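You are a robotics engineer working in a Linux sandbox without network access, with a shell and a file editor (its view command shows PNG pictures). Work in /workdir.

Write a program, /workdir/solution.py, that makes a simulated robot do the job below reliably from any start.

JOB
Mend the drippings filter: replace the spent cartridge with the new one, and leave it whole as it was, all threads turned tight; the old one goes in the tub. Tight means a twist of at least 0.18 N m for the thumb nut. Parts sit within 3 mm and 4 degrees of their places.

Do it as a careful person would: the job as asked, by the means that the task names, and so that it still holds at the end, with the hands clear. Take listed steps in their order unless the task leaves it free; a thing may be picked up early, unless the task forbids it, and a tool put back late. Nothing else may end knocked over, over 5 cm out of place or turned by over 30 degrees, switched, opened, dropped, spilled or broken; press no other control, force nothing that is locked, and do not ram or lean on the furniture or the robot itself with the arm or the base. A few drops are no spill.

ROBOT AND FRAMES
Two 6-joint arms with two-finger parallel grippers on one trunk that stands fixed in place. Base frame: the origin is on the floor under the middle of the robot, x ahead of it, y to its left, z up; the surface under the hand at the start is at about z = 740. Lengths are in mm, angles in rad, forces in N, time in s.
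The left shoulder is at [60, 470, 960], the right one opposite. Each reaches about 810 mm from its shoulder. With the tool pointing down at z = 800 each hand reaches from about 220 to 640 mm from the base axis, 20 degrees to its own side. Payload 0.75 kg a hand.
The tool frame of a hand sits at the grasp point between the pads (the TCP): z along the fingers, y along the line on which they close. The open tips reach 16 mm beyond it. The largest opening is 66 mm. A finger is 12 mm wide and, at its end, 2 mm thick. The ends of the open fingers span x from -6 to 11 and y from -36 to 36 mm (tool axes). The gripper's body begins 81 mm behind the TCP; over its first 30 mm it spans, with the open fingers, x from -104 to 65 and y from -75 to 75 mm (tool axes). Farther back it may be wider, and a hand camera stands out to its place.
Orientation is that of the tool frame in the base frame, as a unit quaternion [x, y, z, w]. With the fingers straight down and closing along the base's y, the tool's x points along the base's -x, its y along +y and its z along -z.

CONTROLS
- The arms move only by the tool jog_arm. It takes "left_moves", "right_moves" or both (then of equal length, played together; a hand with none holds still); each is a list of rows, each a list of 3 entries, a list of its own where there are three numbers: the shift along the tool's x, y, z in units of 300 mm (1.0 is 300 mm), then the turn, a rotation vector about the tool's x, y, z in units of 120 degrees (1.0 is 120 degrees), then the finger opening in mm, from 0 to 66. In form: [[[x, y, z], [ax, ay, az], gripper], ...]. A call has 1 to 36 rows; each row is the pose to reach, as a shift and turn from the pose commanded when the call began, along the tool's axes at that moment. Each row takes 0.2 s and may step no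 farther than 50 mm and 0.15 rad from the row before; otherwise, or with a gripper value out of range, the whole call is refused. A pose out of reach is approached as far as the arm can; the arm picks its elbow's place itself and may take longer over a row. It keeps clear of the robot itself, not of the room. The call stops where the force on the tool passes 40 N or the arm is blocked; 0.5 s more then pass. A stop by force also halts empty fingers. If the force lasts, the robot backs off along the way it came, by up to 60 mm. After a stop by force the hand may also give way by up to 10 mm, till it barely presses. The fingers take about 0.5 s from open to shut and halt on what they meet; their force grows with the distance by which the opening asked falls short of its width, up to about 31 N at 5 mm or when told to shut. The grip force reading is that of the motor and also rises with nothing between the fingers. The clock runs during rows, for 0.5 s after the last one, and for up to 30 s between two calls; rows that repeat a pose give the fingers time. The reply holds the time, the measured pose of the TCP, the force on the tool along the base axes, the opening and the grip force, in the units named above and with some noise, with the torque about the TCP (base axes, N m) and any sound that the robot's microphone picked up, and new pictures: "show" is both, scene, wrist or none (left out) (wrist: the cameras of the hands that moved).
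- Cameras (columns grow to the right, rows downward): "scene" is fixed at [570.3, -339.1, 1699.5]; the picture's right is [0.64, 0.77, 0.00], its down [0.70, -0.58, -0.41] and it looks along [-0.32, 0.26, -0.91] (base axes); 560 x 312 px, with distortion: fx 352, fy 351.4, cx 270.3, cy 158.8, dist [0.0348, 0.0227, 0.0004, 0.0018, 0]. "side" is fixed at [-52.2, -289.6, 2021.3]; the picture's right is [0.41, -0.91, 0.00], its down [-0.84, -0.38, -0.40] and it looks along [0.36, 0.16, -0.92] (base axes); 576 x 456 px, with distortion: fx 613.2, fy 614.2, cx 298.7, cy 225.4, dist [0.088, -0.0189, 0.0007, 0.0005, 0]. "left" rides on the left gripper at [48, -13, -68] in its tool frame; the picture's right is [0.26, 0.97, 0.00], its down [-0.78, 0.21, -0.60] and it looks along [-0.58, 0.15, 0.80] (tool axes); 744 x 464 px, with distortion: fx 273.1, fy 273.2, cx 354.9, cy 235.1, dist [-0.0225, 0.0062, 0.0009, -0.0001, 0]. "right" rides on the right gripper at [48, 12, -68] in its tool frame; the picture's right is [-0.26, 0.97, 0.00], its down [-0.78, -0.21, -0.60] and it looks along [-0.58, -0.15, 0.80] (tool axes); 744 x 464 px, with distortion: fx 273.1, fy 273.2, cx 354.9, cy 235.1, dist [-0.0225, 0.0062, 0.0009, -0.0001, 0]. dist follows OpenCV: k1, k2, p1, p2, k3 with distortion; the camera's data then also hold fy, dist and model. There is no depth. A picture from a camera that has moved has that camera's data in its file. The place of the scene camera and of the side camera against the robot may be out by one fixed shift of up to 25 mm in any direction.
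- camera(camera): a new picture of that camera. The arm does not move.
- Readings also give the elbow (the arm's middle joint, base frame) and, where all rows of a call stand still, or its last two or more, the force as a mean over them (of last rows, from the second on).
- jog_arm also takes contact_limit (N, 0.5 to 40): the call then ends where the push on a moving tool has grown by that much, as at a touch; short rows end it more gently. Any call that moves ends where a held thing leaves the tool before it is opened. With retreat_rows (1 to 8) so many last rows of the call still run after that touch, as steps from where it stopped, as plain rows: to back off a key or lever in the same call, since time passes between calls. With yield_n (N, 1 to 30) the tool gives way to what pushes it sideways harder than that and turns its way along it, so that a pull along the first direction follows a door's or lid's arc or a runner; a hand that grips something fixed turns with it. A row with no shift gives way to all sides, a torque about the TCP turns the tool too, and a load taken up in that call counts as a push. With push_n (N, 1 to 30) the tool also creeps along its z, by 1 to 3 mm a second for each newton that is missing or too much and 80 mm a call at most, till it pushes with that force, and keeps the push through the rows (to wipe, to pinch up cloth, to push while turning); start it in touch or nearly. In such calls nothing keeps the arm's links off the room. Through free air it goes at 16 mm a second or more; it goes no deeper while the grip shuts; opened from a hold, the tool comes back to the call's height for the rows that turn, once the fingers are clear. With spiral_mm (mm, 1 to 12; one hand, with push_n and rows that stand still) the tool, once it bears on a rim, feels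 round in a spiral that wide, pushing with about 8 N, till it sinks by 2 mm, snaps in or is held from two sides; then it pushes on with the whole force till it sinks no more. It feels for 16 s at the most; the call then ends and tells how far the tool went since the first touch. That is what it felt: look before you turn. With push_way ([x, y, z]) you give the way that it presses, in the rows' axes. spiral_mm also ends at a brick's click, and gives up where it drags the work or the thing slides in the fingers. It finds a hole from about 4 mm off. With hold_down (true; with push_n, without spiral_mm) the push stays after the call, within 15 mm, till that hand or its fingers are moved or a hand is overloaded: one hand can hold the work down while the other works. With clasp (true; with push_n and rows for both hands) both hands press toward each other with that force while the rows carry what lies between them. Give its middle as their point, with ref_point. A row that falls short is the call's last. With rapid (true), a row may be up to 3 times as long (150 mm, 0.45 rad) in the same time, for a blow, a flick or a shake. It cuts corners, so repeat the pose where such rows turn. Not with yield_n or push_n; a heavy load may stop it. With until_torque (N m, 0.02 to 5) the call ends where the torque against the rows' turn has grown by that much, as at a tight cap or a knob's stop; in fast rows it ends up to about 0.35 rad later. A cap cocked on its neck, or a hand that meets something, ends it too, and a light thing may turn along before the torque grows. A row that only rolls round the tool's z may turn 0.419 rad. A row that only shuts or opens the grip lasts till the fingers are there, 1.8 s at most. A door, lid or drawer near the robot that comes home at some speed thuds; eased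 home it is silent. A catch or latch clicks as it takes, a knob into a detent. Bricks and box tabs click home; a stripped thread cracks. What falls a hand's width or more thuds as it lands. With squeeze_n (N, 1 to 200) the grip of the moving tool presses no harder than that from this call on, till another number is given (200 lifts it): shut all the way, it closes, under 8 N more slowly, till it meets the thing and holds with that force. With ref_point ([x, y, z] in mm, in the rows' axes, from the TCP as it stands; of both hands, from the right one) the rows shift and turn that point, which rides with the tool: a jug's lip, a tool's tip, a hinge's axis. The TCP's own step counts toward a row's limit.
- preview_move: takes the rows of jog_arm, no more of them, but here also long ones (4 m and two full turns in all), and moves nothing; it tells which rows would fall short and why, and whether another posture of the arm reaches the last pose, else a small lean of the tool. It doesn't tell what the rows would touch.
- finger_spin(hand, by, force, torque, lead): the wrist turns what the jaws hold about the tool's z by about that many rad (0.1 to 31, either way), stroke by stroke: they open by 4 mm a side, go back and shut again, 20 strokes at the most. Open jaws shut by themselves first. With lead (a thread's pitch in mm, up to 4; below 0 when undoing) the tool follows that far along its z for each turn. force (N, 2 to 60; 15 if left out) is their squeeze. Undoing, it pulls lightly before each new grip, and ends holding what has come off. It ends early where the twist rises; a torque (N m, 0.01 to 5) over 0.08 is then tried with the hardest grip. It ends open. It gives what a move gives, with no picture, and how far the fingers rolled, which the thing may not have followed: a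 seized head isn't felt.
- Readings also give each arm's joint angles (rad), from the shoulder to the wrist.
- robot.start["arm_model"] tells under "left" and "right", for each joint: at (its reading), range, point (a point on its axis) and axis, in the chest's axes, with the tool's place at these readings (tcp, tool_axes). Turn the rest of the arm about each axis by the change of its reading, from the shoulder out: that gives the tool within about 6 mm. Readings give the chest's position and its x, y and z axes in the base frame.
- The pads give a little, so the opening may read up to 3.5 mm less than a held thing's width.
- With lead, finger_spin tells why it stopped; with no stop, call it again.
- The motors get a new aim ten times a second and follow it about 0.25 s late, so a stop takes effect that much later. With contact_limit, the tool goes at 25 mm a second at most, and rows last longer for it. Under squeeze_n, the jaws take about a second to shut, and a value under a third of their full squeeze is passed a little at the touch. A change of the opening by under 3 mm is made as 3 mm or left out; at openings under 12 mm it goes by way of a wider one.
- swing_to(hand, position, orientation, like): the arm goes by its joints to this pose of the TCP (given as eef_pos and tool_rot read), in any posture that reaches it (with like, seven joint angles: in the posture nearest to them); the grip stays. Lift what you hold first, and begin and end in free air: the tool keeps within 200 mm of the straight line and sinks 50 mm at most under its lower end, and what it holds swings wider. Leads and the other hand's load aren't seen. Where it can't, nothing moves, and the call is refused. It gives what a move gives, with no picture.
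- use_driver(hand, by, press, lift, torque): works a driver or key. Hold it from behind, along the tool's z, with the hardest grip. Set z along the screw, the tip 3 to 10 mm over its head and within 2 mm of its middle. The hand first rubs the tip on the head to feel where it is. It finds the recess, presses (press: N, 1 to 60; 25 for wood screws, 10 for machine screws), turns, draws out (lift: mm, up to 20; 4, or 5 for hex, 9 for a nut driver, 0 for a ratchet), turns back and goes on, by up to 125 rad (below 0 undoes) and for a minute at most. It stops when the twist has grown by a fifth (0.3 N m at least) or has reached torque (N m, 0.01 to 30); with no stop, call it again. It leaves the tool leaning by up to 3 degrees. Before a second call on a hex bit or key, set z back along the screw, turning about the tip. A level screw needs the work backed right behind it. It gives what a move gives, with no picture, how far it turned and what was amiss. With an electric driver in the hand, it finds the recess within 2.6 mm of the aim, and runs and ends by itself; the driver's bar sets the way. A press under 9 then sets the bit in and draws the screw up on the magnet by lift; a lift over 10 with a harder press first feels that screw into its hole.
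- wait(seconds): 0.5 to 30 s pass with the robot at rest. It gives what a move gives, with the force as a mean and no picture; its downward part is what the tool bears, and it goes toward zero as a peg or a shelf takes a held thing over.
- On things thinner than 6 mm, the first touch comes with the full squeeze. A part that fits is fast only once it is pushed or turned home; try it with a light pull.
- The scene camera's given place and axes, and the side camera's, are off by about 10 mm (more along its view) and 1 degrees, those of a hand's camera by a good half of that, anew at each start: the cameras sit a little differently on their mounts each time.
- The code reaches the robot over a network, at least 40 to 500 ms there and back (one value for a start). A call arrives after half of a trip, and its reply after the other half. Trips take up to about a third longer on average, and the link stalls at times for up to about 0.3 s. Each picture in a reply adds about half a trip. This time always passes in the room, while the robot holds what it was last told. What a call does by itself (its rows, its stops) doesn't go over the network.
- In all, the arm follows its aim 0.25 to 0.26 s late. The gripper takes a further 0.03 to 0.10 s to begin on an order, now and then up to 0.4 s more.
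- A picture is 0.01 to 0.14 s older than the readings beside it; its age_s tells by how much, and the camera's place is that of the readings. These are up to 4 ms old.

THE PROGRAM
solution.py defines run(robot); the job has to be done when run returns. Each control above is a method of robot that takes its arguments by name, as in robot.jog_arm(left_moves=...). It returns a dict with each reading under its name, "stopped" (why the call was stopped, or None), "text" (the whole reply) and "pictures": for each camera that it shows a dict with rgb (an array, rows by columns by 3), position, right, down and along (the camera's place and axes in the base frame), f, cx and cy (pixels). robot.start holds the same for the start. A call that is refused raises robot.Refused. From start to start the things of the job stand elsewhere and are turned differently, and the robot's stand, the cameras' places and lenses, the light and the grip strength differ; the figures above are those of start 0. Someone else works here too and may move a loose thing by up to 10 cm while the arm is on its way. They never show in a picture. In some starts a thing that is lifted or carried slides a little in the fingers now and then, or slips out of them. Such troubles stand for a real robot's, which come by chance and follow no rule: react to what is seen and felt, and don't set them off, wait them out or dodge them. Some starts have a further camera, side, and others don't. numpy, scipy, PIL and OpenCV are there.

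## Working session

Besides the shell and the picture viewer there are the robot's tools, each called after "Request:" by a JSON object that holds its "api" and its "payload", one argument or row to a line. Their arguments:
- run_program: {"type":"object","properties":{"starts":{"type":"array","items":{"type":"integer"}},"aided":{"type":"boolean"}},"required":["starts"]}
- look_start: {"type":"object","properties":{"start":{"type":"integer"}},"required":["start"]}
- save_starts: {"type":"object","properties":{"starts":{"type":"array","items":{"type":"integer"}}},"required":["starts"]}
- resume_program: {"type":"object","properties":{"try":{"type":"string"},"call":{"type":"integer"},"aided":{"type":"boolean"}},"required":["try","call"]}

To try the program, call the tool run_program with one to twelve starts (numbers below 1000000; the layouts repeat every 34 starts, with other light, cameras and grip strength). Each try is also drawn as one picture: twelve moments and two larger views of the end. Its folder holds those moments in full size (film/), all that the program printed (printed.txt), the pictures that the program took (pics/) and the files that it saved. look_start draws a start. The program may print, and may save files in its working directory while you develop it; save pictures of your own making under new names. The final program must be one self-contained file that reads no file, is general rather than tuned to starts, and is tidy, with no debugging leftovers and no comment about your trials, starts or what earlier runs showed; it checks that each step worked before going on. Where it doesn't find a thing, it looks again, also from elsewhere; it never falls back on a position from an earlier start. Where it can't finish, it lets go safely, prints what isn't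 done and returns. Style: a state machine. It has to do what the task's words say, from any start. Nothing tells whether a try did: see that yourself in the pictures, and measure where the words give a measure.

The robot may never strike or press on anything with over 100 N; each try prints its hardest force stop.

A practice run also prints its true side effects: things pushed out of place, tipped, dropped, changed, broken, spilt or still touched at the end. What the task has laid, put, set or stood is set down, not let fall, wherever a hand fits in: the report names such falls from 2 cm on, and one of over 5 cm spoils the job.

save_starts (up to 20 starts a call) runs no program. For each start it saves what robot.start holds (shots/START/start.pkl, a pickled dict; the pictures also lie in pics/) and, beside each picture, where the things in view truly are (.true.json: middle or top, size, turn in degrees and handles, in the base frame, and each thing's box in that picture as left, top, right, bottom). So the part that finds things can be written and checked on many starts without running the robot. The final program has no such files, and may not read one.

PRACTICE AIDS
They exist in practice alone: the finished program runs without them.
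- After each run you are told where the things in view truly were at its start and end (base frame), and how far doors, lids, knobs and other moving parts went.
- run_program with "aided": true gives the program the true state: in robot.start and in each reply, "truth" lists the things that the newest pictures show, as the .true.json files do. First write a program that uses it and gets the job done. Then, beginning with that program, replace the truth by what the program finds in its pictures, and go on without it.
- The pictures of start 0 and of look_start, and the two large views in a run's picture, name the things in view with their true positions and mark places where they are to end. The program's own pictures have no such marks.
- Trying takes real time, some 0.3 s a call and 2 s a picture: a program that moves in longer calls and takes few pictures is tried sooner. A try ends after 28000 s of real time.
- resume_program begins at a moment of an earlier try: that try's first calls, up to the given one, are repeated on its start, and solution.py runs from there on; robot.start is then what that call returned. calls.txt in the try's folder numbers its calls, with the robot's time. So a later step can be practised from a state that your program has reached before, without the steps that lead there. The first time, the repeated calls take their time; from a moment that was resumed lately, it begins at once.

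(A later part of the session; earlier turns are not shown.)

```bash
cd /workdir && ls && cat mk.sh rs.sh lg.sh && wc -l src/*.py && cat src/20_arm.py
```

```text
__pycache__
base.py
bx.py
bx.sh
dev.py
dv.py
ed.py
ex.py
fake.py
fing.py
fing2.py
geo.py
lg.sh
mk.sh
mont.py
moved.py
pics
rs.sh
runs
shots
solution.py
src
start0
t1.py
t10.py
t11.py
t2.py
t3.py
t4.py
t5.py
t6.py
t7.py
t8.py
t9.py
tmp
tplan.py
x1.py
#!/bin/bash
cd /workdir; cat src/[1-5]*.py > solution.py; [ "$1" = final ] || cat src/90_dev.py >> solution.py; python3 -m py_compile solution.py && wc -l solution.py
#!/bin/bash
# rs.sh RUN CALL [STATE] [experiment.py] : build a solution that resumes from a snapshot
cd /workdir; ./mk.sh >/dev/null
python3 - "$@" <<'PY'
import sys,pickle,zlib,base64
run,call=sys.argv[1],int(sys.argv[2]); st=sys.argv[3] if len(sys.argv)>3 and sys.argv[3]!='-' else None
S=[s for s in pickle.load(open(f'/workdir/runs/{run}/snaps.pkl','rb')) if s[0]==call]; print([s[1] for s in S])
b=base64.b64encode(zlib.compress(pickle.dumps(S))).decode()
open('/workdir/solution.py','a').write(f"\nimport zlib,base64\nSNAPS={{'r':zlib.decompress(base64.b64decode('{b}'))}}\nRESUME=('r',{call},{st!r})\n"+(open(sys.argv[4]).read() if len(sys.argv)>4 else ''))
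PY
#!/bin/bash
# lg.sh RUN FROM TO : log lines from call FROM to call TO
awk -v a=${2:-0} -v b=${3:-99999} '/^[0-9]/{n=$1} n>=a&&n<=b' /workdir/runs/$1/log.txt | sed -E 's/ +/ /g; s/\[ /[/g; s/ \]/]/g; s/show=wrist/PIC/; s/squeeze_n=/sq/; s/ share//; s/truth/T/; s/ None//g; s/head pan.*//' | grep -v -E "T (tub|scrap|kit|label|drippings filter|green|red)" | cut -c1-${4:-170}
  442 src/10_vision.py
  373 src/20_arm.py
  164 src/30_parts.py
  185 src/40_world.py
  563 src/50_job.py
   81 src/90_dev.py
 1808 total


# ------------------------------------------------------------------ the arms

def pointing(yaw, lean=0.0):
    """Tool axes with the fingers down, their tips leant toward yaw and the camera behind (degrees)."""
    return turn(np.multiply.outer(np.radians(yaw), UP)) @ turn([0, -math.radians(lean), 0]) @ np.diag([-1.0, 1.0, -1.0])


def between(a, b, step, degrees):
    """Frames on the straight way from a to b, with b as the last."""
    rotation = turn_of(a.R.T @ b.R)
    count = max(1, math.ceil(max(np.linalg.norm(b.p - a.p) / step, math.degrees(np.linalg.norm(rotation)) / degrees)))
    return [Frame(a.p + (b.p - a.p) * k / count, a.R @ turn(rotation * k / count)) for k in range(1, count + 1)]


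def beyond(excess, scale):
    """A cost that sets in where a limit is passed."""
    return (np.maximum(excess, 0) / scale) ** 2


class Chain:
    """The six joints of an arm: waist, shoulder, elbow, forearm roll, wrist pitch, wrist roll."""

    def __init__(self, model, chest):
        self.used = [j for j, axis in enumerate(model["axis"]) if any(axis)]
        self.at = np.array(model["at"])[self.used]
        self.range = np.array(model["range"])[self.used]
        self.points = np.array(model["point"])[self.used] @ chest.R.T + chest.p
        self.axes = unit(np.array(model["axis"])[self.used]) @ chest.R.T
        self.tool = chest @ Frame(np.array(model["tcp"]), turn(turn_of(np.array(model["tool_axes"]).T)))
        self.shoulder = self.points[1]
        upper = self.points[2] - self.shoulder
        self.upper, self.fore = np.linalg.norm(upper), np.linalg.norm(self.points[4] - self.points[2])
        self.hand = np.linalg.norm(self.tool.p - self.points[4])
        self.lowest = math.atan2(upper[2], np.cross(self.axes[1], UP) @ upper) + self.at[1] - self.range[1, 1]

    def links(self, q):
        """The tool's frame, and each joint's point and axis."""
        frame, points, axes = Frame(np.zeros(3), np.eye(3)), [], []
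        for point, axis, R in zip(self.points, self.axes, turn(self.axes * (q - self.at)[:, None])):
            points.append(frame.p + frame.R @ point)
            axes.append(frame.R @ axis)
            frame = frame @ Frame(point - R @ point, R)
        return frame @ self.tool, np.array(points), np.array(axes)

    def forward(self, q):
        return self.links(q)[0]

    def jacobian(self, q, point=None):
        """Shift of a point that rides with the tool (the TCP if left out) and the tool's turn, per joint."""
        tool, points, axes = self.links(q)
        return np.vstack([np.cross(axes, (tool.p if point is None else point) - points).T, axes.T])

    def weight(self, q):
        """Torque of the links' weight on each joint."""
        tool, points, axes = self.links(q)
        masses = ((2, points[1:3].mean(0), 0.8), (3, points[[2, 4]].mean(0), 0.7), (5, tool.p - 120 * tool.R[:, 2], 0.9))
        return sum(-9.81e-3 * mass * np.cross(axes, middle - points)[:, 2] * (np.arange(6) < carriers)
                   for carriers, middle, mass in masses)

    def inverse(self, goal, q):
        q = np.array(q, float)
        for _ in range(40):
            tool, points, axes = self.links(q)
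            miss = np.r_[goal.p - tool.p, 200 * turn_of(goal.R @ tool.R.T)]
            if np.abs(miss).max() < 0.01:
                break
            J = np.vstack([np.cross(axes, tool.p - points).T, 200 * axes.T])
            step = np.linalg.solve(J.T @ J + 4 * np.eye(6), J.T @ miss)
            q += step * min(1, 0.3 / np.abs(step).max())
            q[2] = max(q[2], STRAIGHT_ELBOW)
        return q

    def stretch(self, tool):
        """Distance from the shoulder to the wrist."""
        return np.linalg.norm(tool.p - self.hand * tool.R[..., 2] - self.shoulder, axis=-1)

    def spare(self, tool):
        """How many degrees the shoulder has left to its limit, and the wrist to being straight."""
        reach = tool.p - self.hand * tool.R[..., 2] - self.shoulder
        stretch, out = np.linalg.norm(reach, axis=-1), unit(reach * [1, 1, 0])
        rise = np.arcsin(reach[..., 2] / stretch)
        bend = np.arccos(np.clip(stretch / (self.upper + self.fore), 0, 1))
        dip = np.arctan2(-tool.R[..., 2, 2], (tool.R[..., 2] * out).sum(-1))
        return np.degrees(rise + bend - self.lowest), np.degrees(rise - bend + dip)

    def strain(self, tool):
        """How awkward tool frames are: infinite where the elbow, the shoulder or the wrist would be at its end."""
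        stretch, (shoulder, wrist) = self.stretch(tool), self.spare(tool)
        cost = beyond(stretch - 540, 30) + beyond(10 - shoulder, 5) + beyond(35 - wrist, 10)
        return np.where((stretch > FULL_STRETCH) | (shoulder < 3.5) | (wrist < 18), np.inf, cost)


STRAIGHT_ELBOW = 0.27
EASY_STRETCH, FULL_STRETCH = 590, 602.5
JOINT_STEP = np.array([0.08, 0.06, 0.08, 0.12, 0.12, 0.14])
JOINT_STILL = np.radians([0.03, 0.06, 0.06, 0.1, 0.08, 0.15])
JOINT_SCATTER = np.radians([0.13, 0.25, 0.35, 0.15, 0.25, 0.2])
JOINT_GIVE = np.radians([0.3, 0.19, 0.25, 1.2, 1.0, 5.0])
NOMINAL_MOUNT = {"left": Frame(np.array([47.6, -12.5, -67.8]), turn(turn_of(np.array(
                     [[0.2565, 0.9665, 0], [-0.7755, 0.2058, -0.597], [-0.577, 0.1531, 0.8022]]).T))),
                 "right": Frame(np.array([47.6, 12.5, -67.8]), turn(turn_of(np.array(
                     [[-0.2565, 0.9665, 0], [-0.7755, -0.2058, -0.597], [-0.577, -0.1531, 0.8022]]).T)))}


class Link:
    """The robot and its newest readings."""

    def __init__(self, robot):
        self.robot, self.state = robot, dict(robot.start)

    def call(self, control, **arguments):
        reply = getattr(self.robot, control)(**arguments)
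        self.state.update(reply)
        return reply


class Arm:
    """One arm, moved in true base coordinates: it allows for its joints' reading errors, sag and friction."""

    def __init__(self, link, name):
        self.link, self.name = link, name
        self.side = 1 if name == "left" else -1
        axes = turn(turn_of(np.array(link.state["chest axes"]).T))
        self.chain = Chain(link.state["arm_model"][name], Frame(np.array(link.state["chest position"], float), axes))
        self.mount = NOMINAL_MOUNT[name]
        self.errors = np.zeros(6)
        self.opening = 66.0
        self.undo = -np.sign(self.chain.axes[5] @ self.chain.tool.R[:, 2])
        self.rest = Frame(np.array([240, 380 * self.side, 1090.0]), pointing(-15 * self.side))
        self.friction = np.zeros((2, 6))
        self.doubt = np.diag(np.r_[np.zeros(6), [0.002] * 6, [0.001] * 6] ** 2)
        self.find_aim()

    # readings

    def reading(self, what):
        return self.link.state[f"{self.name}_{what}"]

    @property
    def q(self):
        """The joints' readings, sharpened by the finer reading of the tool's position."""
        q = np.array(self.reading("joint angles"))[self.chain.used]
        J = np.vstack([self.chain.jacobian(q)[:3] / 0.1, np.eye(6) / 0.0006])
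        miss = np.r_[(self.reading("eef_pos") - self.chain.forward(q).p) / 0.1, np.zeros(6)]
        return q + np.linalg.lstsq(J, miss, rcond=None)[0]

    @property
    def gap(self):
        return self.reading("finger_gap")

    @property
    def tool(self):
        return self.true_tool(self.q, self.errors)

    def true_tool(self, q, errors):
        return self.chain.forward(q + errors + self.bend(q))

    def joints_for(self, tool, seed):
        q = self.chain.inverse(tool, seed + self.errors)
        return q - self.errors - self.bend(q)

    def bend(self, q):
        """How far the hand's weight bends the wrist beyond its readings."""
        return self.chain.weight(q) * [0, 0, 0, 0.017, 0.017, 0]

    def azimuth(self, point):
        way = point - self.chain.shoulder
        return np.degrees(np.arctan2(way[..., 1], way[..., 0]))

    def eased(self, tool):
        """A frame in free air brought into easy reach, by leaning the fingers in or out or else by drawing back."""
        out = unit((tool.p - self.chain.shoulder) * [1, 1, 0])
        outward = turn(np.cross(out, UP) * 0.02)
        for _ in range(90):
            too_far, too_straight = self.chain.stretch(tool) > EASY_STRETCH, self.chain.spare(tool)[1] < 20
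            if too_far and (too_straight or tool.R[:, 2] @ out > 0.55):
                tool = tool.shifted(-5 * out)
            elif too_far or too_straight:
                tool = Frame(tool.p, (outward if too_far else outward.T) @ tool.R)
            else:
                break
        return tool

    # seeing

    def picture(self):
        return self.send([self.aim], show="wrist")["pictures"][self.name]

    def view_of(self, picture):
        tool = self.tool
        view = View(picture, tool @ self.mount)
        for side in (-1, 1):
            for body in FINGER_BODIES:
                view.hide(finger_points(body, self.gap, side) @ tool.R.T + tool.p)
        return view

    def look(self):
        return self.view_of(self.picture())

    def facing(self, point, yaw, lean, far):
        """The tool frame from which the camera sees a point between the fingers, far mm off."""
        R = pointing(yaw, lean)
        return Frame(point - unit(R @ [-48, 0, 85]) * far - R @ self.mount.p, R)

    def lookout(self, point, yaw, lean, far):
        """A frame in easy reach that faces a point, from farther off if need be; yaw counts from the arm's way."""
        while far < 420:
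            frame = self.facing(point, self.azimuth(point) + yaw, lean, far)
            if self.chain.stretch(frame) < EASY_STRETCH:
                return frame
            yaw, lean, far = 0.9 * yaw, min(lean + 3, 25), far + 10
        return None

    def overviews(self):
        """High frames that between them show this arm's half of the table."""
        return [Frame(np.array([290, 200 * self.side, 1110.0]), pointing(-yaw * self.side, 25)) for yaw in (45, 15, 75)]

    # the aim: the joint angles that the motors have been told, which the robot doesn't report

    def dead_band(self, q):
        """How far each joint's aim leads it when it turns down, and when it turns up."""
        weight = self.chain.weight(q)
        middle = -weight * np.radians([0, 0.19, 0.105, 0.8, 0.5, 0]) + self.friction[0]
        half = np.radians([0.14, 0.51 + 0.09 * abs(weight[1]), 0.44, 0.05, 0.22, 0.16]) + self.friction[1]
        return np.array([middle - half, middle + half])

    def lead(self, q, way):
        low, high = self.dead_band(q)
        return (low + high) / 2 + way * (high - low) / 2

    def find_aim(self):
        """Guesses the aim anew, after the robot has set it by itself."""
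        q = self.q
        self.aim = q + self.lead(q, 0)
        spread = self.chain.jacobian(q, self.chain.shoulder) * (self.lead(q, 1) - self.lead(q, 0) + 0.003)
        self.doubt[:6], self.doubt[:, :6] = 0, 0
        self.doubt[:6, :6] = spread @ spread.T

    def learn_aim(self, way):
        """A Kalman step on the aim and the dead bands, from where the joints that turned came to rest."""
        q, moved = self.q, way != 0
        to_joints = np.linalg.inv(self.chain.jacobian(self.aim, self.chain.shoulder))
        H = np.hstack([-to_joints, np.eye(6), np.diag(way)])[moved]
        self.doubt += np.diag(np.r_[[0.05] * 3, [1e-4] * 3, [3e-4] * 6, [1e-4] * 6] ** 2)
        spread = H @ self.doubt @ H.T + np.diag(JOINT_SCATTER[moved] ** 2)
        limit = 2.5 * np.sqrt(np.diag(spread))
        gain = self.doubt @ H.T @ np.linalg.inv(spread)
        change = gain @ np.clip((self.aim - q - self.lead(q, way))[moved], -limit, limit)
        self.doubt -= gain @ H @ self.doubt
        self.aim = self.aim + to_joints @ change[:6]
        self.friction += change[6:].reshape(2, 6)

    # moving

    def jog(self, steps, **options):
        rows = [[(step.p / 300).tolist(), (turned / math.radians(120)).tolist(), float(self.opening)]
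                for step, turned in steps]
        return self.link.call("jog_arm", **{f"{self.name}_moves": rows}, **options)

    def send(self, aims, **options):
        """Takes the joints' aims through a list of values."""
        start, frames = self.chain.forward(self.aim), []
        for aim in aims:
            frames += between(frames[-1] if frames else start, self.chain.forward(aim), 48, 8.3)
        steps = [start.inverse() @ frame for frame in frames]
        turns = [turn_of(step.R) for step in steps]
        if len(aims) > 1 and (len(frames) > 36 or np.linalg.norm(turns, axis=1).max() > 2.8):
            reply = self.send(aims[:len(aims) // 2], **options)
            return reply if reply["stopped"] else self.send(aims[len(aims) // 2:], **options)
        reply = self.jog(zip(steps, turns), **options)
        self.aim = np.array(aims[-1])
        if reply["stopped"] or "out of reach" in reply["text"]:
            self.find_aim()
        return reply

    def follow(self, frames, free=True):
        """Takes the tool through frames, with each joint's aim leading it across its dead band."""
        q = last = first = self.q
        lead, way, aims = self.aim - q, np.zeros(6), []
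        for frame in frames:
            q = self.joints_for(frame, q)
            moved = np.abs(q - last) > JOINT_STILL
            way = np.where(moved, np.sign(q - last), way)
            last = np.where(moved, q, last)
            aims.append(last + np.where(way == 0, lead, self.lead(q, way)))
            aims[-1][2] = max(aims[-1][2], STRAIGHT_ELBOW)
        reply = self.send(aims)
        if free and not reply["stopped"]:
            self.learn_aim(way * (np.abs(self.q - first) > 0.004))
        return reply

    def go(self, *goals, step=35.0, free=True):
        """Straight from frame to frame, gently at both ends; False if the robot stopped on the way."""
        fine, effort, q = [], [], self.q
        for goal in goals:
            fine += between(fine[-1] if fine else self.tool, goal, step / 4, 1.7)
        for frame in fine:
            last, q = q, self.joints_for(frame, q)
            effort.append(max(1 / 4, np.abs((q - last) / JOINT_STEP).max()))
        effort = np.cumsum(effort)
        count = math.ceil(effort[-1]) + (effort[-1] > 1)
        speed = np.minimum(1, np.minimum(np.arange(count) + 1, count - np.arange(count)) / 2)
        picks = np.searchsorted(effort, np.cumsum(speed) / speed.sum() * effort[-1] - 1e-9)
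        return not self.follow([fine[k] for k in picks], free)["stopped"]

    def miss(self, goal, tip):
        """From a point that rides with the tool to where it would be with the tool at a goal."""
        tool = self.tool
        return goal.p + goal.R @ tip - tool.p - tool.R @ tip

    def nudge(self, goal, tip, loose_z=1.5):
        """A small move by the few joints that serve best, as each joint that turns adds its scatter."""
        q, tool = self.q, self.tool
        weight = 1 / np.r_[0.3, 0.3, loose_z, np.radians([0.6, 0.6, 3])]
        J = self.chain.jacobian(q + self.errors, tool.p + tool.R @ tip) * weight[:, None]
        want = np.r_[self.miss(goal, tip), turn_of(goal.R @ tool.R.T)] * weight
        choices = []
        for moving in itertools.product((0, 1), repeat=6):
            step = np.linalg.lstsq(J * moving, want, rcond=None)[0] * moving
            choices.append((np.sum((J @ step - want) ** 2) + np.sum((0.5 * J * JOINT_SCATTER * moving) ** 2), step))
        step = min(choices[1:], key=lambda choice: choice[0])[1]
        aim = q + step + self.lead(q, np.sign(step))
        aim[2] = max(aim[2], STRAIGHT_ELBOW)
        if not self.send([aim])["stopped"]:
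            self.learn_aim(np.sign(step) * (np.abs(self.q - q) > 0.002))

    def settle(self, goal, within, tip=np.zeros(3), height=1.5, tries=6):
        """Nudges the tool till a point on it is within so many mm of its goal, level and in height."""
        for attempt in range(tries + 1):
            off = self.miss(goal, tip)
            leans = degrees_between(self.tool.R[:, 2], goal.R[:, 2])
            if math.hypot(*off[:2]) < within and abs(off[2]) < height and leans < 1.4:
                return True
            if attempt == 0 and leans >= 1.4:
                self.go(goal)
            elif attempt < tries:
                self.nudge(goal, tip, 0.3 * height / within)
        return False

    def press(self, q, newtons):
        """Holds the joints about q and bears down on what the tool touches."""
        torque = self.chain.jacobian(q)[2] * -newtons / 1000
        aim = q + JOINT_GIVE * torque + self.lead(q, np.sign(torque) * (np.abs(torque) > 0.3))
        aim[5] = self.aim[5]
        return self.send([(aim + self.aim) / 2, aim])

    def relax(self):
        """Takes the strain out of the arm, so that nothing springs when the fingers open."""
        q = self.q
        return self.send([np.r_[(q + self.lead(q, 0))[:5], self.aim[5]]])

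    @property
    def rolled(self):
        """The last joint's aim, counted the way that undoes a screw under the fingers."""
        return self.undo * self.aim[5]

    def roll(self, to, step=0.41, pause=0, **options):
        """Turns the last joint alone, and then stands still for so many rows."""
        by = to - self.rolled
        count = max(1, math.ceil(abs(by) / step))
        still = Frame(np.zeros(3), np.eye(3))
        reply = self.jog([(still, -UP * by * min(1, k / count)) for k in range(1, count + pause + 1)], **options)
        self.aim = np.r_[self.aim[:5], self.undo * to]
        if reply["stopped"]:
            self.find_aim()
        return reply

    def grip(self, opening, squeeze=200):
        self.opening = opening
        self.send([self.aim] * 2, squeeze_n=squeeze)
        return self.gap
```

```bash
cd /workdir && cat src/50_job.py
```

```text
# ------------------------------------------------------------------ the job

class State(Enum):
    SURVEY = auto()
    CHOOSE = auto()
    SEARCH = auto()
    APPROACH = auto()
    UNSCREW = auto()
    GRASP = auto()
    SET_DOWN = auto()
    MOUNT = auto()
    RELEASE = auto()
    TIGHTEN = auto()
    RECOVER = auto()
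    FINISH = auto()
    GIVE_UP = auto()
    DONE = auto()


class Stopped(Exception):
    """The robot broke off a move, or the fingers don't hold what they should."""


ASSEMBLY = (NEW, DISC, NUT, SLEEVE, BASKET, LID)
MOST_SETBACKS, MOST_REPEATS = 30, 5
STROKE, THREAD_PITCH, SPIN_HEIGHT, SPIN_OPENING = 2.6, 1.0, 19.5, 38
SLIPPING_SQUEEZE, FULL_SQUEEZE = 16, 200
TWIST = 0.40      # as read, with the wrist's friction in it
OVER_ALL = 275.0  # the fingers' height over the table that clears whatever stands on it


class Job:
    """The state machine. Each state is a method that returns the next state."""

    def __init__(self, robot):
        self.link = Link(robot)
        self.arms = [Arm(self.link, name) for name in ("left", "right")]
        self.world = World()
        self.arm = None       # the arm that is out over the table
        self.move = None      # the carry under way
        self.held = None      # the carried part's place in the tool's frame
        self.missing = None   # the filter or the tub, while it isn't where it was
        self.redo = None      # a part that has to come off the filter again
        self.setbacks = []
        self.failure = None   # why the job is being given up

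    def run(self):
        state = State.SURVEY
        while state is not State.DONE:
            state = self.step(state)

    def step(self, state):
        try:
            return getattr(self, state.name.lower())()
        except (Stopped, self.link.robot.Refused) as trouble:
            return self.setback(str(trouble), State.RECOVER)

    def setback(self, why, state=State.CHOOSE):
        self.setbacks.append(why)
        too_often = self.setbacks.count(why) > MOST_REPEATS or len(self.setbacks) > MOST_SETBACKS
        return State.GIVE_UP if too_often or self.failure else state

    def lose(self, thing):
        if thing in (Where.FILTER, Where.TUB):
            self.missing = thing
        else:
            self.world.lose(thing)
        return self.setback(f"the {thing.name.lower()} isn't where it was")

    # moving

    def go(self, *goals, **options):
        if not self.arm.go(*goals, **options):
            raise Stopped(self.link.state["stopped"])
        self.check_hold()

    def holds(self):
        part = self.move.part
        return abs(self.arm.gap - part.width) < min(4, 0.6 * part.width)

    def check_hold(self):
        if self.held and not self.holds():
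            raise Stopped(f"the {self.move.part.name} left the fingers")

    def travel(self, goal):
        load = foot_points(self.move.part, self.held) if self.held else np.zeros((0, 3))
        self.go(*self.world.route(self.arm, self.arm.eased(goal), load))

    def rise(self, by, step=20):
        self.go(self.arm.eased(self.arm.tool.shifted(by * UP)), step=step)

    def use(self, arm):
        """Gives the table to one arm, or to none."""
        if self.arm is not None and self.arm is not arm:
            self.arm.opening = 66
            self.travel(self.arm.rest)
        self.arm = arm

    def let_go(self):
        """Opens the fingers and draws them straight up."""
        self.arm.relax()
        self.arm.grip(self.move.part.opening)
        self.held = None
        self.rise(HOVER)

    def grasping(self, place, yaw):
        """The tool's frame that takes the part at a place."""
        grasp = self.move.part.grasp(np.zeros(3), pointing(yaw, self.move.lean), self.arm.side)
        return Frame(place.p, swing(UP, place.a)) @ grasp

    def holding(self, place):
        """The tool's frame that has the held part at a place."""
        R = pointing(self.move.put_yaw, self.move.lean)
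        R = swing(R @ self.held.a, place.a) @ R
        return Frame(place.p - R @ self.held.p, R)

    def height_over(self, place):
        return ((self.arm.tool @ self.held).p - place.p) @ place.a

    def lower(self, place, step, lowest):
        """Lowers the held part toward a place, step by step, till it bears on something; gives its height then."""
        asked = self.height_over(place)
        while asked > lowest and self.height_over(place) - asked < 4:
            asked = max(asked - step, lowest)
            self.go(self.holding(place.raised(asked)), step=6, free=False)
        return self.height_over(place)

    # seeing

    def carried(self):
        return [(self.move.part.shape, self.arm.tool @ self.held)] if self.held else []

    def see_filter(self, view, within):
        world = self.world
        fit = locate(world.filter_shape(), Axis(world.filter.p, UP), view, within, 1.2, self.carried())
        if fit.good:
            world.filter = fit.place
        return fit.good

    def see(self, part, view, within):
        """Finds a part anew near its known place, and gives what is amiss: the part, the filter under it, or nothing."""
        world = self.world
        mounted = world.where[part] is Where.FILTER
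        if mounted and not self.see_filter(view, within):
            return Where.FILTER
        expected = world.place(part) if mounted else Axis(world.place(part).p, UP)
        fit = locate(part.shape, expected, view, (3, 2.5) if mounted else within, 1.2, world.hiding(part))
        if not fit.good:
            return part
        world.places[part] = fit.place
        if part is NUT and mounted:
            world.rise = (fit.place.p - world.filter.p) @ world.filter.a - NUT.seat
        return None

    def see_held(self, view):
        """Measures how the part sits in the fingers."""
        tool = self.arm.tool
        fit = locate(self.move.part.shape, tool @ self.held, view, (5, 5), 1.5)
        if fit.good:
            self.held = tool.inverse() @ fit.place
        return fit.good

    def spot(self, shape, views, level, others, taken):
        """Where the views agree on a shape that stands on a level, away from the places that are taken."""
        fits = [fit for view in views for fit in scan(shape, view, level, others)
                if fit.sure and all(np.linalg.norm((fit.place.p - foot)[:2]) > 25 for foot in taken)]
        votes = [sum(other.share - 0.4 for other in fits if np.linalg.norm(other.place.p - fit.place.p) < 20)
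                 + fit.count / 1e4 for fit in fits]
        return fits[np.argmax(votes)].place if fits else None

    def spot_part(self, part, views):
        world = self.world
        taken = [world.places[other].p for other in world.parts(Where.TABLE) + world.parts(Where.TUB)]
        place = self.spot(part.shape, views, world.table, world.hiding(), taken + [world.filter.p])
        if place:
            in_tub = world.tub is not None and np.linalg.norm(place.p - world.tub) < 55
            world.where[part], world.places[part] = Where.TUB if in_tub else Where.TABLE, place
        return bool(place)

    # SURVEY: the cameras' mounts, the arms' errors, and what is where

    def survey(self):
        world, shots, sightings = self.world, [], []

        def shoot(frame):
            self.go(frame)
            shots.append((self.arm, self.arm.q, self.arm.look()))
            return shots[-1][2]

        for self.arm in self.arms:
            self.go(self.arm.rest)
        for self.arm in self.arms:
            self.calibrate()
            for frame in self.arm.overviews():
                view = shoot(frame)
                world.filter = world.filter or find_whole_filter(view)
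                if world.filter:
                    break
            self.go(self.arm.rest)
        for self.arm in self.arms if world.filter else ():
            for yaw, lean, far in ((35, 15, 200), (0, 0, 160), (-35, 15, 200)):
                frame = self.arm.lookout(world.filter.p + (LID.entry + 10) * UP, yaw, lean, far)
                step = frame and find_whole_filter(shoot(frame))
                if step:
                    world.filter = step
                    sightings.append((self.arm, self.arm.q, self.arm.tool.inverse() @ step))
            self.go(self.arm.rest)
        self.arm = None
        if not sightings:
            world.filter = None
            return self.setback("the filter wasn't found", State.SURVEY)
        world.filter = fit_joint_errors(self.arms, sightings)
        for arm, q, view in shots:
            view.frame = arm.true_tool(q, arm.errors) @ arm.mount
        views = [view for _, _, view in shots]
        world.table = world.filter.p[2] - STEP_HEIGHT
        world.bare = find_bare_table(views, world.table)
        world.leaflet = find_leaflet(views, world.table)
        world.tub = find_tub(views, world.table, world.hiding())
        self.missing = Where.TUB if world.tub is None else None
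        self.spot_part(NEW, views)
        return State.CHOOSE

    def calibrate(self):
        arm = self.arm
        for yaw in (25, 0, 50):
            self.go(Frame(np.array([270, 290 * arm.side, 1090.0]), pointing(-yaw * arm.side)))
            shots = [(arm.grip(opening), arm.picture()) for opening in (44, 66)]
            arm.mount, share = find_mount(NOMINAL_MOUNT[arm.name], [(picture, gap) for gap, picture in shots[::-1]])
            if share > 0.8:
                break

    # CHOOSE: the next part, and how to carry it

    def next_step(self):
        world = self.world
        if self.held and (self.missing or self.redo or self.failure):
            return self.move.part, Where.TABLE
        if self.redo and world.where[self.redo] is Where.FILTER:
            return self.redo, Where.TABLE
        if world.where[SPENT] is Where.FILTER:
            part = self.move.part if self.held else max(world.parts(Where.FILTER), key=lambda part: part.seat + part.height)
            return part, Where.TUB if part is SPENT else Where.TABLE
        if world.where[SPENT] is not Where.TUB:
            return SPENT, Where.TUB
        for part in ASSEMBLY:
            if world.where[part] is not Where.FILTER or (part is NUT and not world.tight):
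                return part, Where.FILTER
        return None, None

    def choose(self):
        world = self.world
        if world.bare is None:
            return State.SURVEY
        if not self.held and (self.missing or world.parts(Where.LOST)):
            return State.SEARCH
        part, to = self.next_step()
        if part is None:
            return State.FINISH
        move = world.plan(part, to, self.arms, self.move)
        if move is None:
            return self.setback(f"the {part.name} is out of reach", State.GIVE_UP)
        self.move = move
        return self.put_state() if self.held else State.APPROACH

    def put_state(self):
        return State.MOUNT if self.move.to is Where.FILTER else State.SET_DOWN

    # SEARCH: for what has been moved or dropped, first round its last place and then all over the table

    def search(self):
        world = self.world
        thing = self.missing or world.parts(Where.LOST)[0]
        views = []
        for arm, frame in self.lookouts(world.last_seen(thing)):
            if self.arm is not None and self.arm.tool.p[2] < world.table + OVER_ALL - 10:
                self.rise(world.table + OVER_ALL - self.arm.tool.p[2], step=35)
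            self.use(arm)
            arm.opening = 66
            frame = frame.shifted(max(0, world.table + OVER_ALL - frame.p[2]) * UP)
            self.travel(frame.shifted(world.headroom(arm, frame, np.zeros((0, 3))) * UP))
            views.append(arm.look())
            if len(views) > 1 and self.recognise(thing, views[-3:]):
                return State.CHOOSE
        return self.setback(f"the {thing.name.lower()} wasn't found")

    def lookouts(self, point):
        arms = self.arms if point is None else sorted(self.arms, key=lambda arm: np.linalg.norm(point - arm.chain.shoulder))
        for arm in arms:
            near = [arm.lookout(point, yaw, 0, 380) for yaw in (25, -25, 0) if point is not None]
            for frame in near + arm.overviews():
                if frame:
                    yield arm, frame

    def recognise(self, thing, views):
        world = self.world
        if thing is Where.TUB:
            tub = find_tub(views, world.table, world.hiding())
            world.tub, self.missing = (world.tub, thing) if tub is None else (tub, None)
            return tub is not None
        if thing is Where.FILTER:
            place = self.spot(world.filter_shape(), views, world.table + STEP_HEIGHT, (), ())
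            world.filter, self.missing = (place, None) if place else (world.filter, thing)
            return bool(place)
        if self.spot_part(thing, views):
            return True
        seat = world.filter.raised(world.seat(thing))
        if any(locate(thing.shape, seat, view, (8, 5), 1.2, world.hiding()).sure for view in views):
            world.where[thing] = Where.FILTER
        return world.where[thing] is Where.FILTER

    # APPROACH: the open fingers come down round the part, guided by the hand's camera

    def approach(self):
        world, move = self.world, self.move
        part, arm = move.part, move.arm
        self.use(arm)
        arm.opening = part.opening
        if move.to is Where.FILTER and not part.on_rod:
            self.travel(self.grasping(world.filter.raised(part.entry + 25), move.put_yaw))
            if not self.see_filter(arm.look(), (18, 12)):
                return self.lose(Where.FILTER)
        self.travel(self.grasping(world.place(part), move.pick_yaw).shifted(HOVER * UP))
        amiss = self.see(part, arm.look(), (20, 12))
        if not amiss:
            self.go(self.grasping(world.places[part], move.pick_yaw).shifted(16 * world.places[part].a), step=15)
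            amiss = self.see(part, arm.look(), (5, 5))
        if amiss:
            return self.lose(amiss)
        if part is NUT and world.where[NUT] is Where.FILTER:
            if move.to is Where.FILTER:
                return State.TIGHTEN
            if not world.nut_free:
                return State.UNSCREW
        return State.GRASP

    # UNSCREW and TIGHTEN: strokes of the last joint, with the nut pressed down so that the crock stays put

    def take_nut(self, roll, squeeze):
        arm, world = self.arm, self.world
        arm.grip(SPIN_OPENING)
        arm.roll(roll)
        tool = arm.tool
        goal = Frame(world.filter.p + (world.seat(NUT) + SPIN_HEIGHT) * UP, swing(tool.R[:, 2], -UP) @ tool.R)
        if np.linalg.norm(goal.p - tool.p) > 5:
            self.go(goal, step=10)
        arm.settle(goal, 1.0, tries=3)
        arm.grip(0, squeeze)
        if not self.holds():
            raise Stopped("the fingers missed the thumb nut")
        return arm.q

    def count_turn(self, turned):
        self.world.rise = np.clip(self.world.rise + turned * THREAD_PITCH / (2 * np.pi), 0, NUT_TRAVEL)

    def ease_nut(self):
        """After a stroke: checks where the crock stands, and takes the strain out of the joints."""
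        self.see_filter(self.arm.look(), (8, 3))
        self.arm.relax()

    def leave_nut(self):
        self.arm.grip(NUT.opening)
        self.arm.roll(0)
        self.rise(HOVER / 2)

    def unscrew(self):
        arm, world = self.arm, self.world
        for _ in range(math.ceil((NUT_TRAVEL - world.rise + 1.2) / THREAD_PITCH * np.pi / STROKE)):
            q = self.take_nut(-STROKE, FULL_SQUEEZE)
            if world.rise < 1.5:
                arm.press(q, 14)
                arm.roll(0.6 - STROKE, 0.1)
            world.tight = False
            arm.press(q, 6)
            arm.roll(STROKE)
            self.count_turn(2 * STROKE)
            self.ease_nut()
        self.leave_nut()
        world.nut_free = True
        return State.APPROACH

    def tighten(self):
        arm, world = self.arm, self.world
        world.nut_free = drawn_up = False
        for _ in range(math.ceil((world.rise + 3) / THREAD_PITCH * np.pi / STROKE)):
            arm.press(self.take_nut(STROKE, SLIPPING_SQUEEZE), 6)
            resists = arm.roll(-STROKE, 0.41 if world.rise > 1.5 else 0.25, until_torque=0.1)["stopped"]
            self.count_turn(arm.rolled - STROKE)
            drawn_up = resists and world.rise < 1.5 and self.draw_up()
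            self.ease_nut()
            if drawn_up:
                break
        self.leave_nut()
        amiss = self.see(NUT, arm.look(), (8, 5))
        if amiss:
            return self.lose(amiss)
        world.tight = drawn_up and world.rise < 2
        if not world.tight and world.rise > 3.5:
            self.redo = NUT
        return State.CHOOSE if world.tight else self.setback("the thumb nut doesn't come tight")

    def draw_up(self):
        """Turns the seated nut on in small steps; True once two readings running show the twist."""
        arm, twists = self.arm, [0]
        arm.grip(0, FULL_SQUEEZE)
        arm.press(arm.q, 14)
        while arm.rolled > -STROKE - 0.25 and len(twists) < 40:
            arm.roll(arm.rolled - (0.06 if twists[-1] < 0.7 * TWIST else 0.03), pause=3)
            twists.append(arm.reading("ft_torque")[2])
            if arm.tool.p[2] < self.world.filter.p[2] + NUT.seat + SPIN_HEIGHT - 6:
                break
            if min(twists[-2:]) > TWIST or twists[-1] > 1.4 * TWIST:
                return True
        return False

    # GRASP: take hold, and lift the part clear

    def grasp(self):
        world, move, arm = self.world, self.move, self.arm
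        part = move.part
        place, mounted = world.places[part], world.where[part] is Where.FILTER
        goal = self.grasping(place, move.pick_yaw)
        self.go(goal, step=10)
        arm.settle(goal, 0.9, tries=3)
        arm.grip(0)
        if not self.holds():
            raise Stopped(f"the fingers missed the {part.name}")
        tool = arm.tool
        lift = (ROD_TIP if part.on_rod else world.top(part)) - world.seat(part) + 10 if mounted else 25
        if part is NUT and mounted:
            self.go(tool.shifted(8 * place.a), step=6, free=False)
            if (arm.tool.p - tool.p) @ place.a < 4:
                world.nut_free = False
                raise Stopped("the thumb nut is still on its thread")
        self.held = tool.inverse() @ place
        world.where[part] = Where.HAND
        self.go(tool.shifted(lift * place.a), step=12)
        self.see_held(arm.look())
        return self.put_state()

    # SET_DOWN, MOUNT and RELEASE

    def set_down(self):
        move = self.move
        spot = Axis(move.foot, UP)
        self.travel(self.holding(spot.raised(60 if move.to is Where.TUB else 25)))
        view = self.arm.look()
        self.see_held(view)
        if move.to is Where.TUB and not shows_tub(view, move.foot, self.carried()):
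            return self.lose(Where.TUB)
        self.go(self.holding(spot.raised(8)), step=15)
        self.lower(spot, 5, -28)
        return State.RELEASE

    def mount(self):
        world, arm, part = self.world, self.arm, self.move.part
        seat = part.seat + NUT_TRAVEL * (part is NUT)
        self.travel(self.holding(world.filter.raised(max(world.top(), part.entry) + 18)))
        view = arm.look()
        self.see_held(view)
        if part.on_rod and not self.see_filter(view, (18, 12)):
            return self.lose(Where.FILTER)
        for _ in range(3):
            self.line_up()
            arm.nudge(self.holding(world.filter.raised(max(part.entry - 4, seat))), self.held.p, 0.6)
            height = self.lower(world.filter.raised(seat), 11, -8)
            if -4.5 < height < min(4.5, 0.55 * (part.entry - seat)):
                if not part.on_rod:
                    arm.settle(self.holding(world.filter.raised(seat + height + 1)), 0.6, self.held.p, 1.2)
                return State.RELEASE
        self.go(self.holding(world.filter.raised(max(world.top(), part.entry) + 18)), step=12)
        self.redo = part
        return self.setback(f"the {part.name} doesn't go on")

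    def line_up(self):
        """Brings the held part just over what guides it, and onto the filter's axis."""
        world, arm, part = self.world, self.arm, self.move.part

        def goal():
            return self.holding(world.filter.raised(part.entry + 4))

        self.go(goal(), step=12)
        for _ in range(3):
            arm.settle(goal(), 0.5, self.held.p, tries=4)
            self.check_hold()
            view = arm.look()
            self.see_held(view)
            if part.on_rod or part is SLEEVE:
                self.see_filter(view, (4, 4))
            if np.linalg.norm(arm.miss(goal(), self.held.p)[:2]) < 0.8:
                break

    def release(self):
        world, move, arm = self.world, self.move, self.arm
        part = move.part
        self.check_hold()
        world.places[part], world.where[part], self.redo = arm.tool @ self.held, move.to, None
        if part is NUT:
            world.rise, world.nut_free = NUT_TRAVEL, True
        self.let_go()
        if self.failure:
            return State.GIVE_UP
        aimed = world.place(part)
        amiss = self.see(part, arm.look(), (8, 6))
        if amiss:
            return self.lose(amiss)
        why = f"the {part.name} doesn't sit true"
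        if move.to is Where.FILTER and not self.sits_true(part, aimed, 2.2 + 0.5 * self.setbacks.count(why)):
            self.redo = part
            return self.setback(why)
        return State.CHOOSE

    def sits_true(self, part, aimed, within):
        """Whether a part that has been put on is seen on the filter's axis, upright and down on its seat."""
        seen = self.world.places[part]
        off = seen.at(part.height) - (self.world.place(part) if part.on_rod else aimed).at(part.height)
        return math.hypot(*off[:2]) < within and abs(off[2]) < within + 1 and degrees_between(seen.a, aimed.a) < within + 1

    # RECOVER, FINISH and GIVE_UP

    def recover(self):
        arm, world = self.arm, self.world
        if self.move is None or arm is None:
            return State.CHOOSE
        if self.held:
            arm.grip(0)
            if self.holds():
                self.rise(20)
                return State.CHOOSE
            world.places[self.move.part] = arm.tool @ self.held
            world.lose(self.move.part)
        self.let_go()
        return State.CHOOSE

    def finish(self):
        self.use(None)
        print("The new cartridge is in, the filter is whole and tight, and the spent one is in the tub.")
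        return State.DONE

    def give_up(self):
        world, first = self.world, self.failure is None
        self.failure = self.failure or self.setbacks[-1]
        if first and self.held and self.holds():
            return State.CHOOSE
        try:
            if self.held and self.holds():
                self.lower(Axis(np.r_[(self.arm.tool @ self.held).p[:2], world.table], UP), 8, -10)
            if self.move and self.arm:
                self.let_go()
                self.use(None)
        except (Stopped, self.link.robot.Refused) as trouble:
            print(f"The hand couldn't be drawn back: {trouble}.")
        undone = ["the spent cartridge isn't in the tub"] * (world.where[SPENT] is not Where.TUB)
        undone += [f"the {part.name} isn't on the filter" for part in ASSEMBLY if world.where[part] is not Where.FILTER]
        undone += ["the thumb nut isn't tight"] * (not world.tight)
        print(f"Given up, as {self.failure}. Not done: {'; '.join(undone) or 'the last check'}.")
        return State.DONE


def run(robot):
    Job(robot).run()
```

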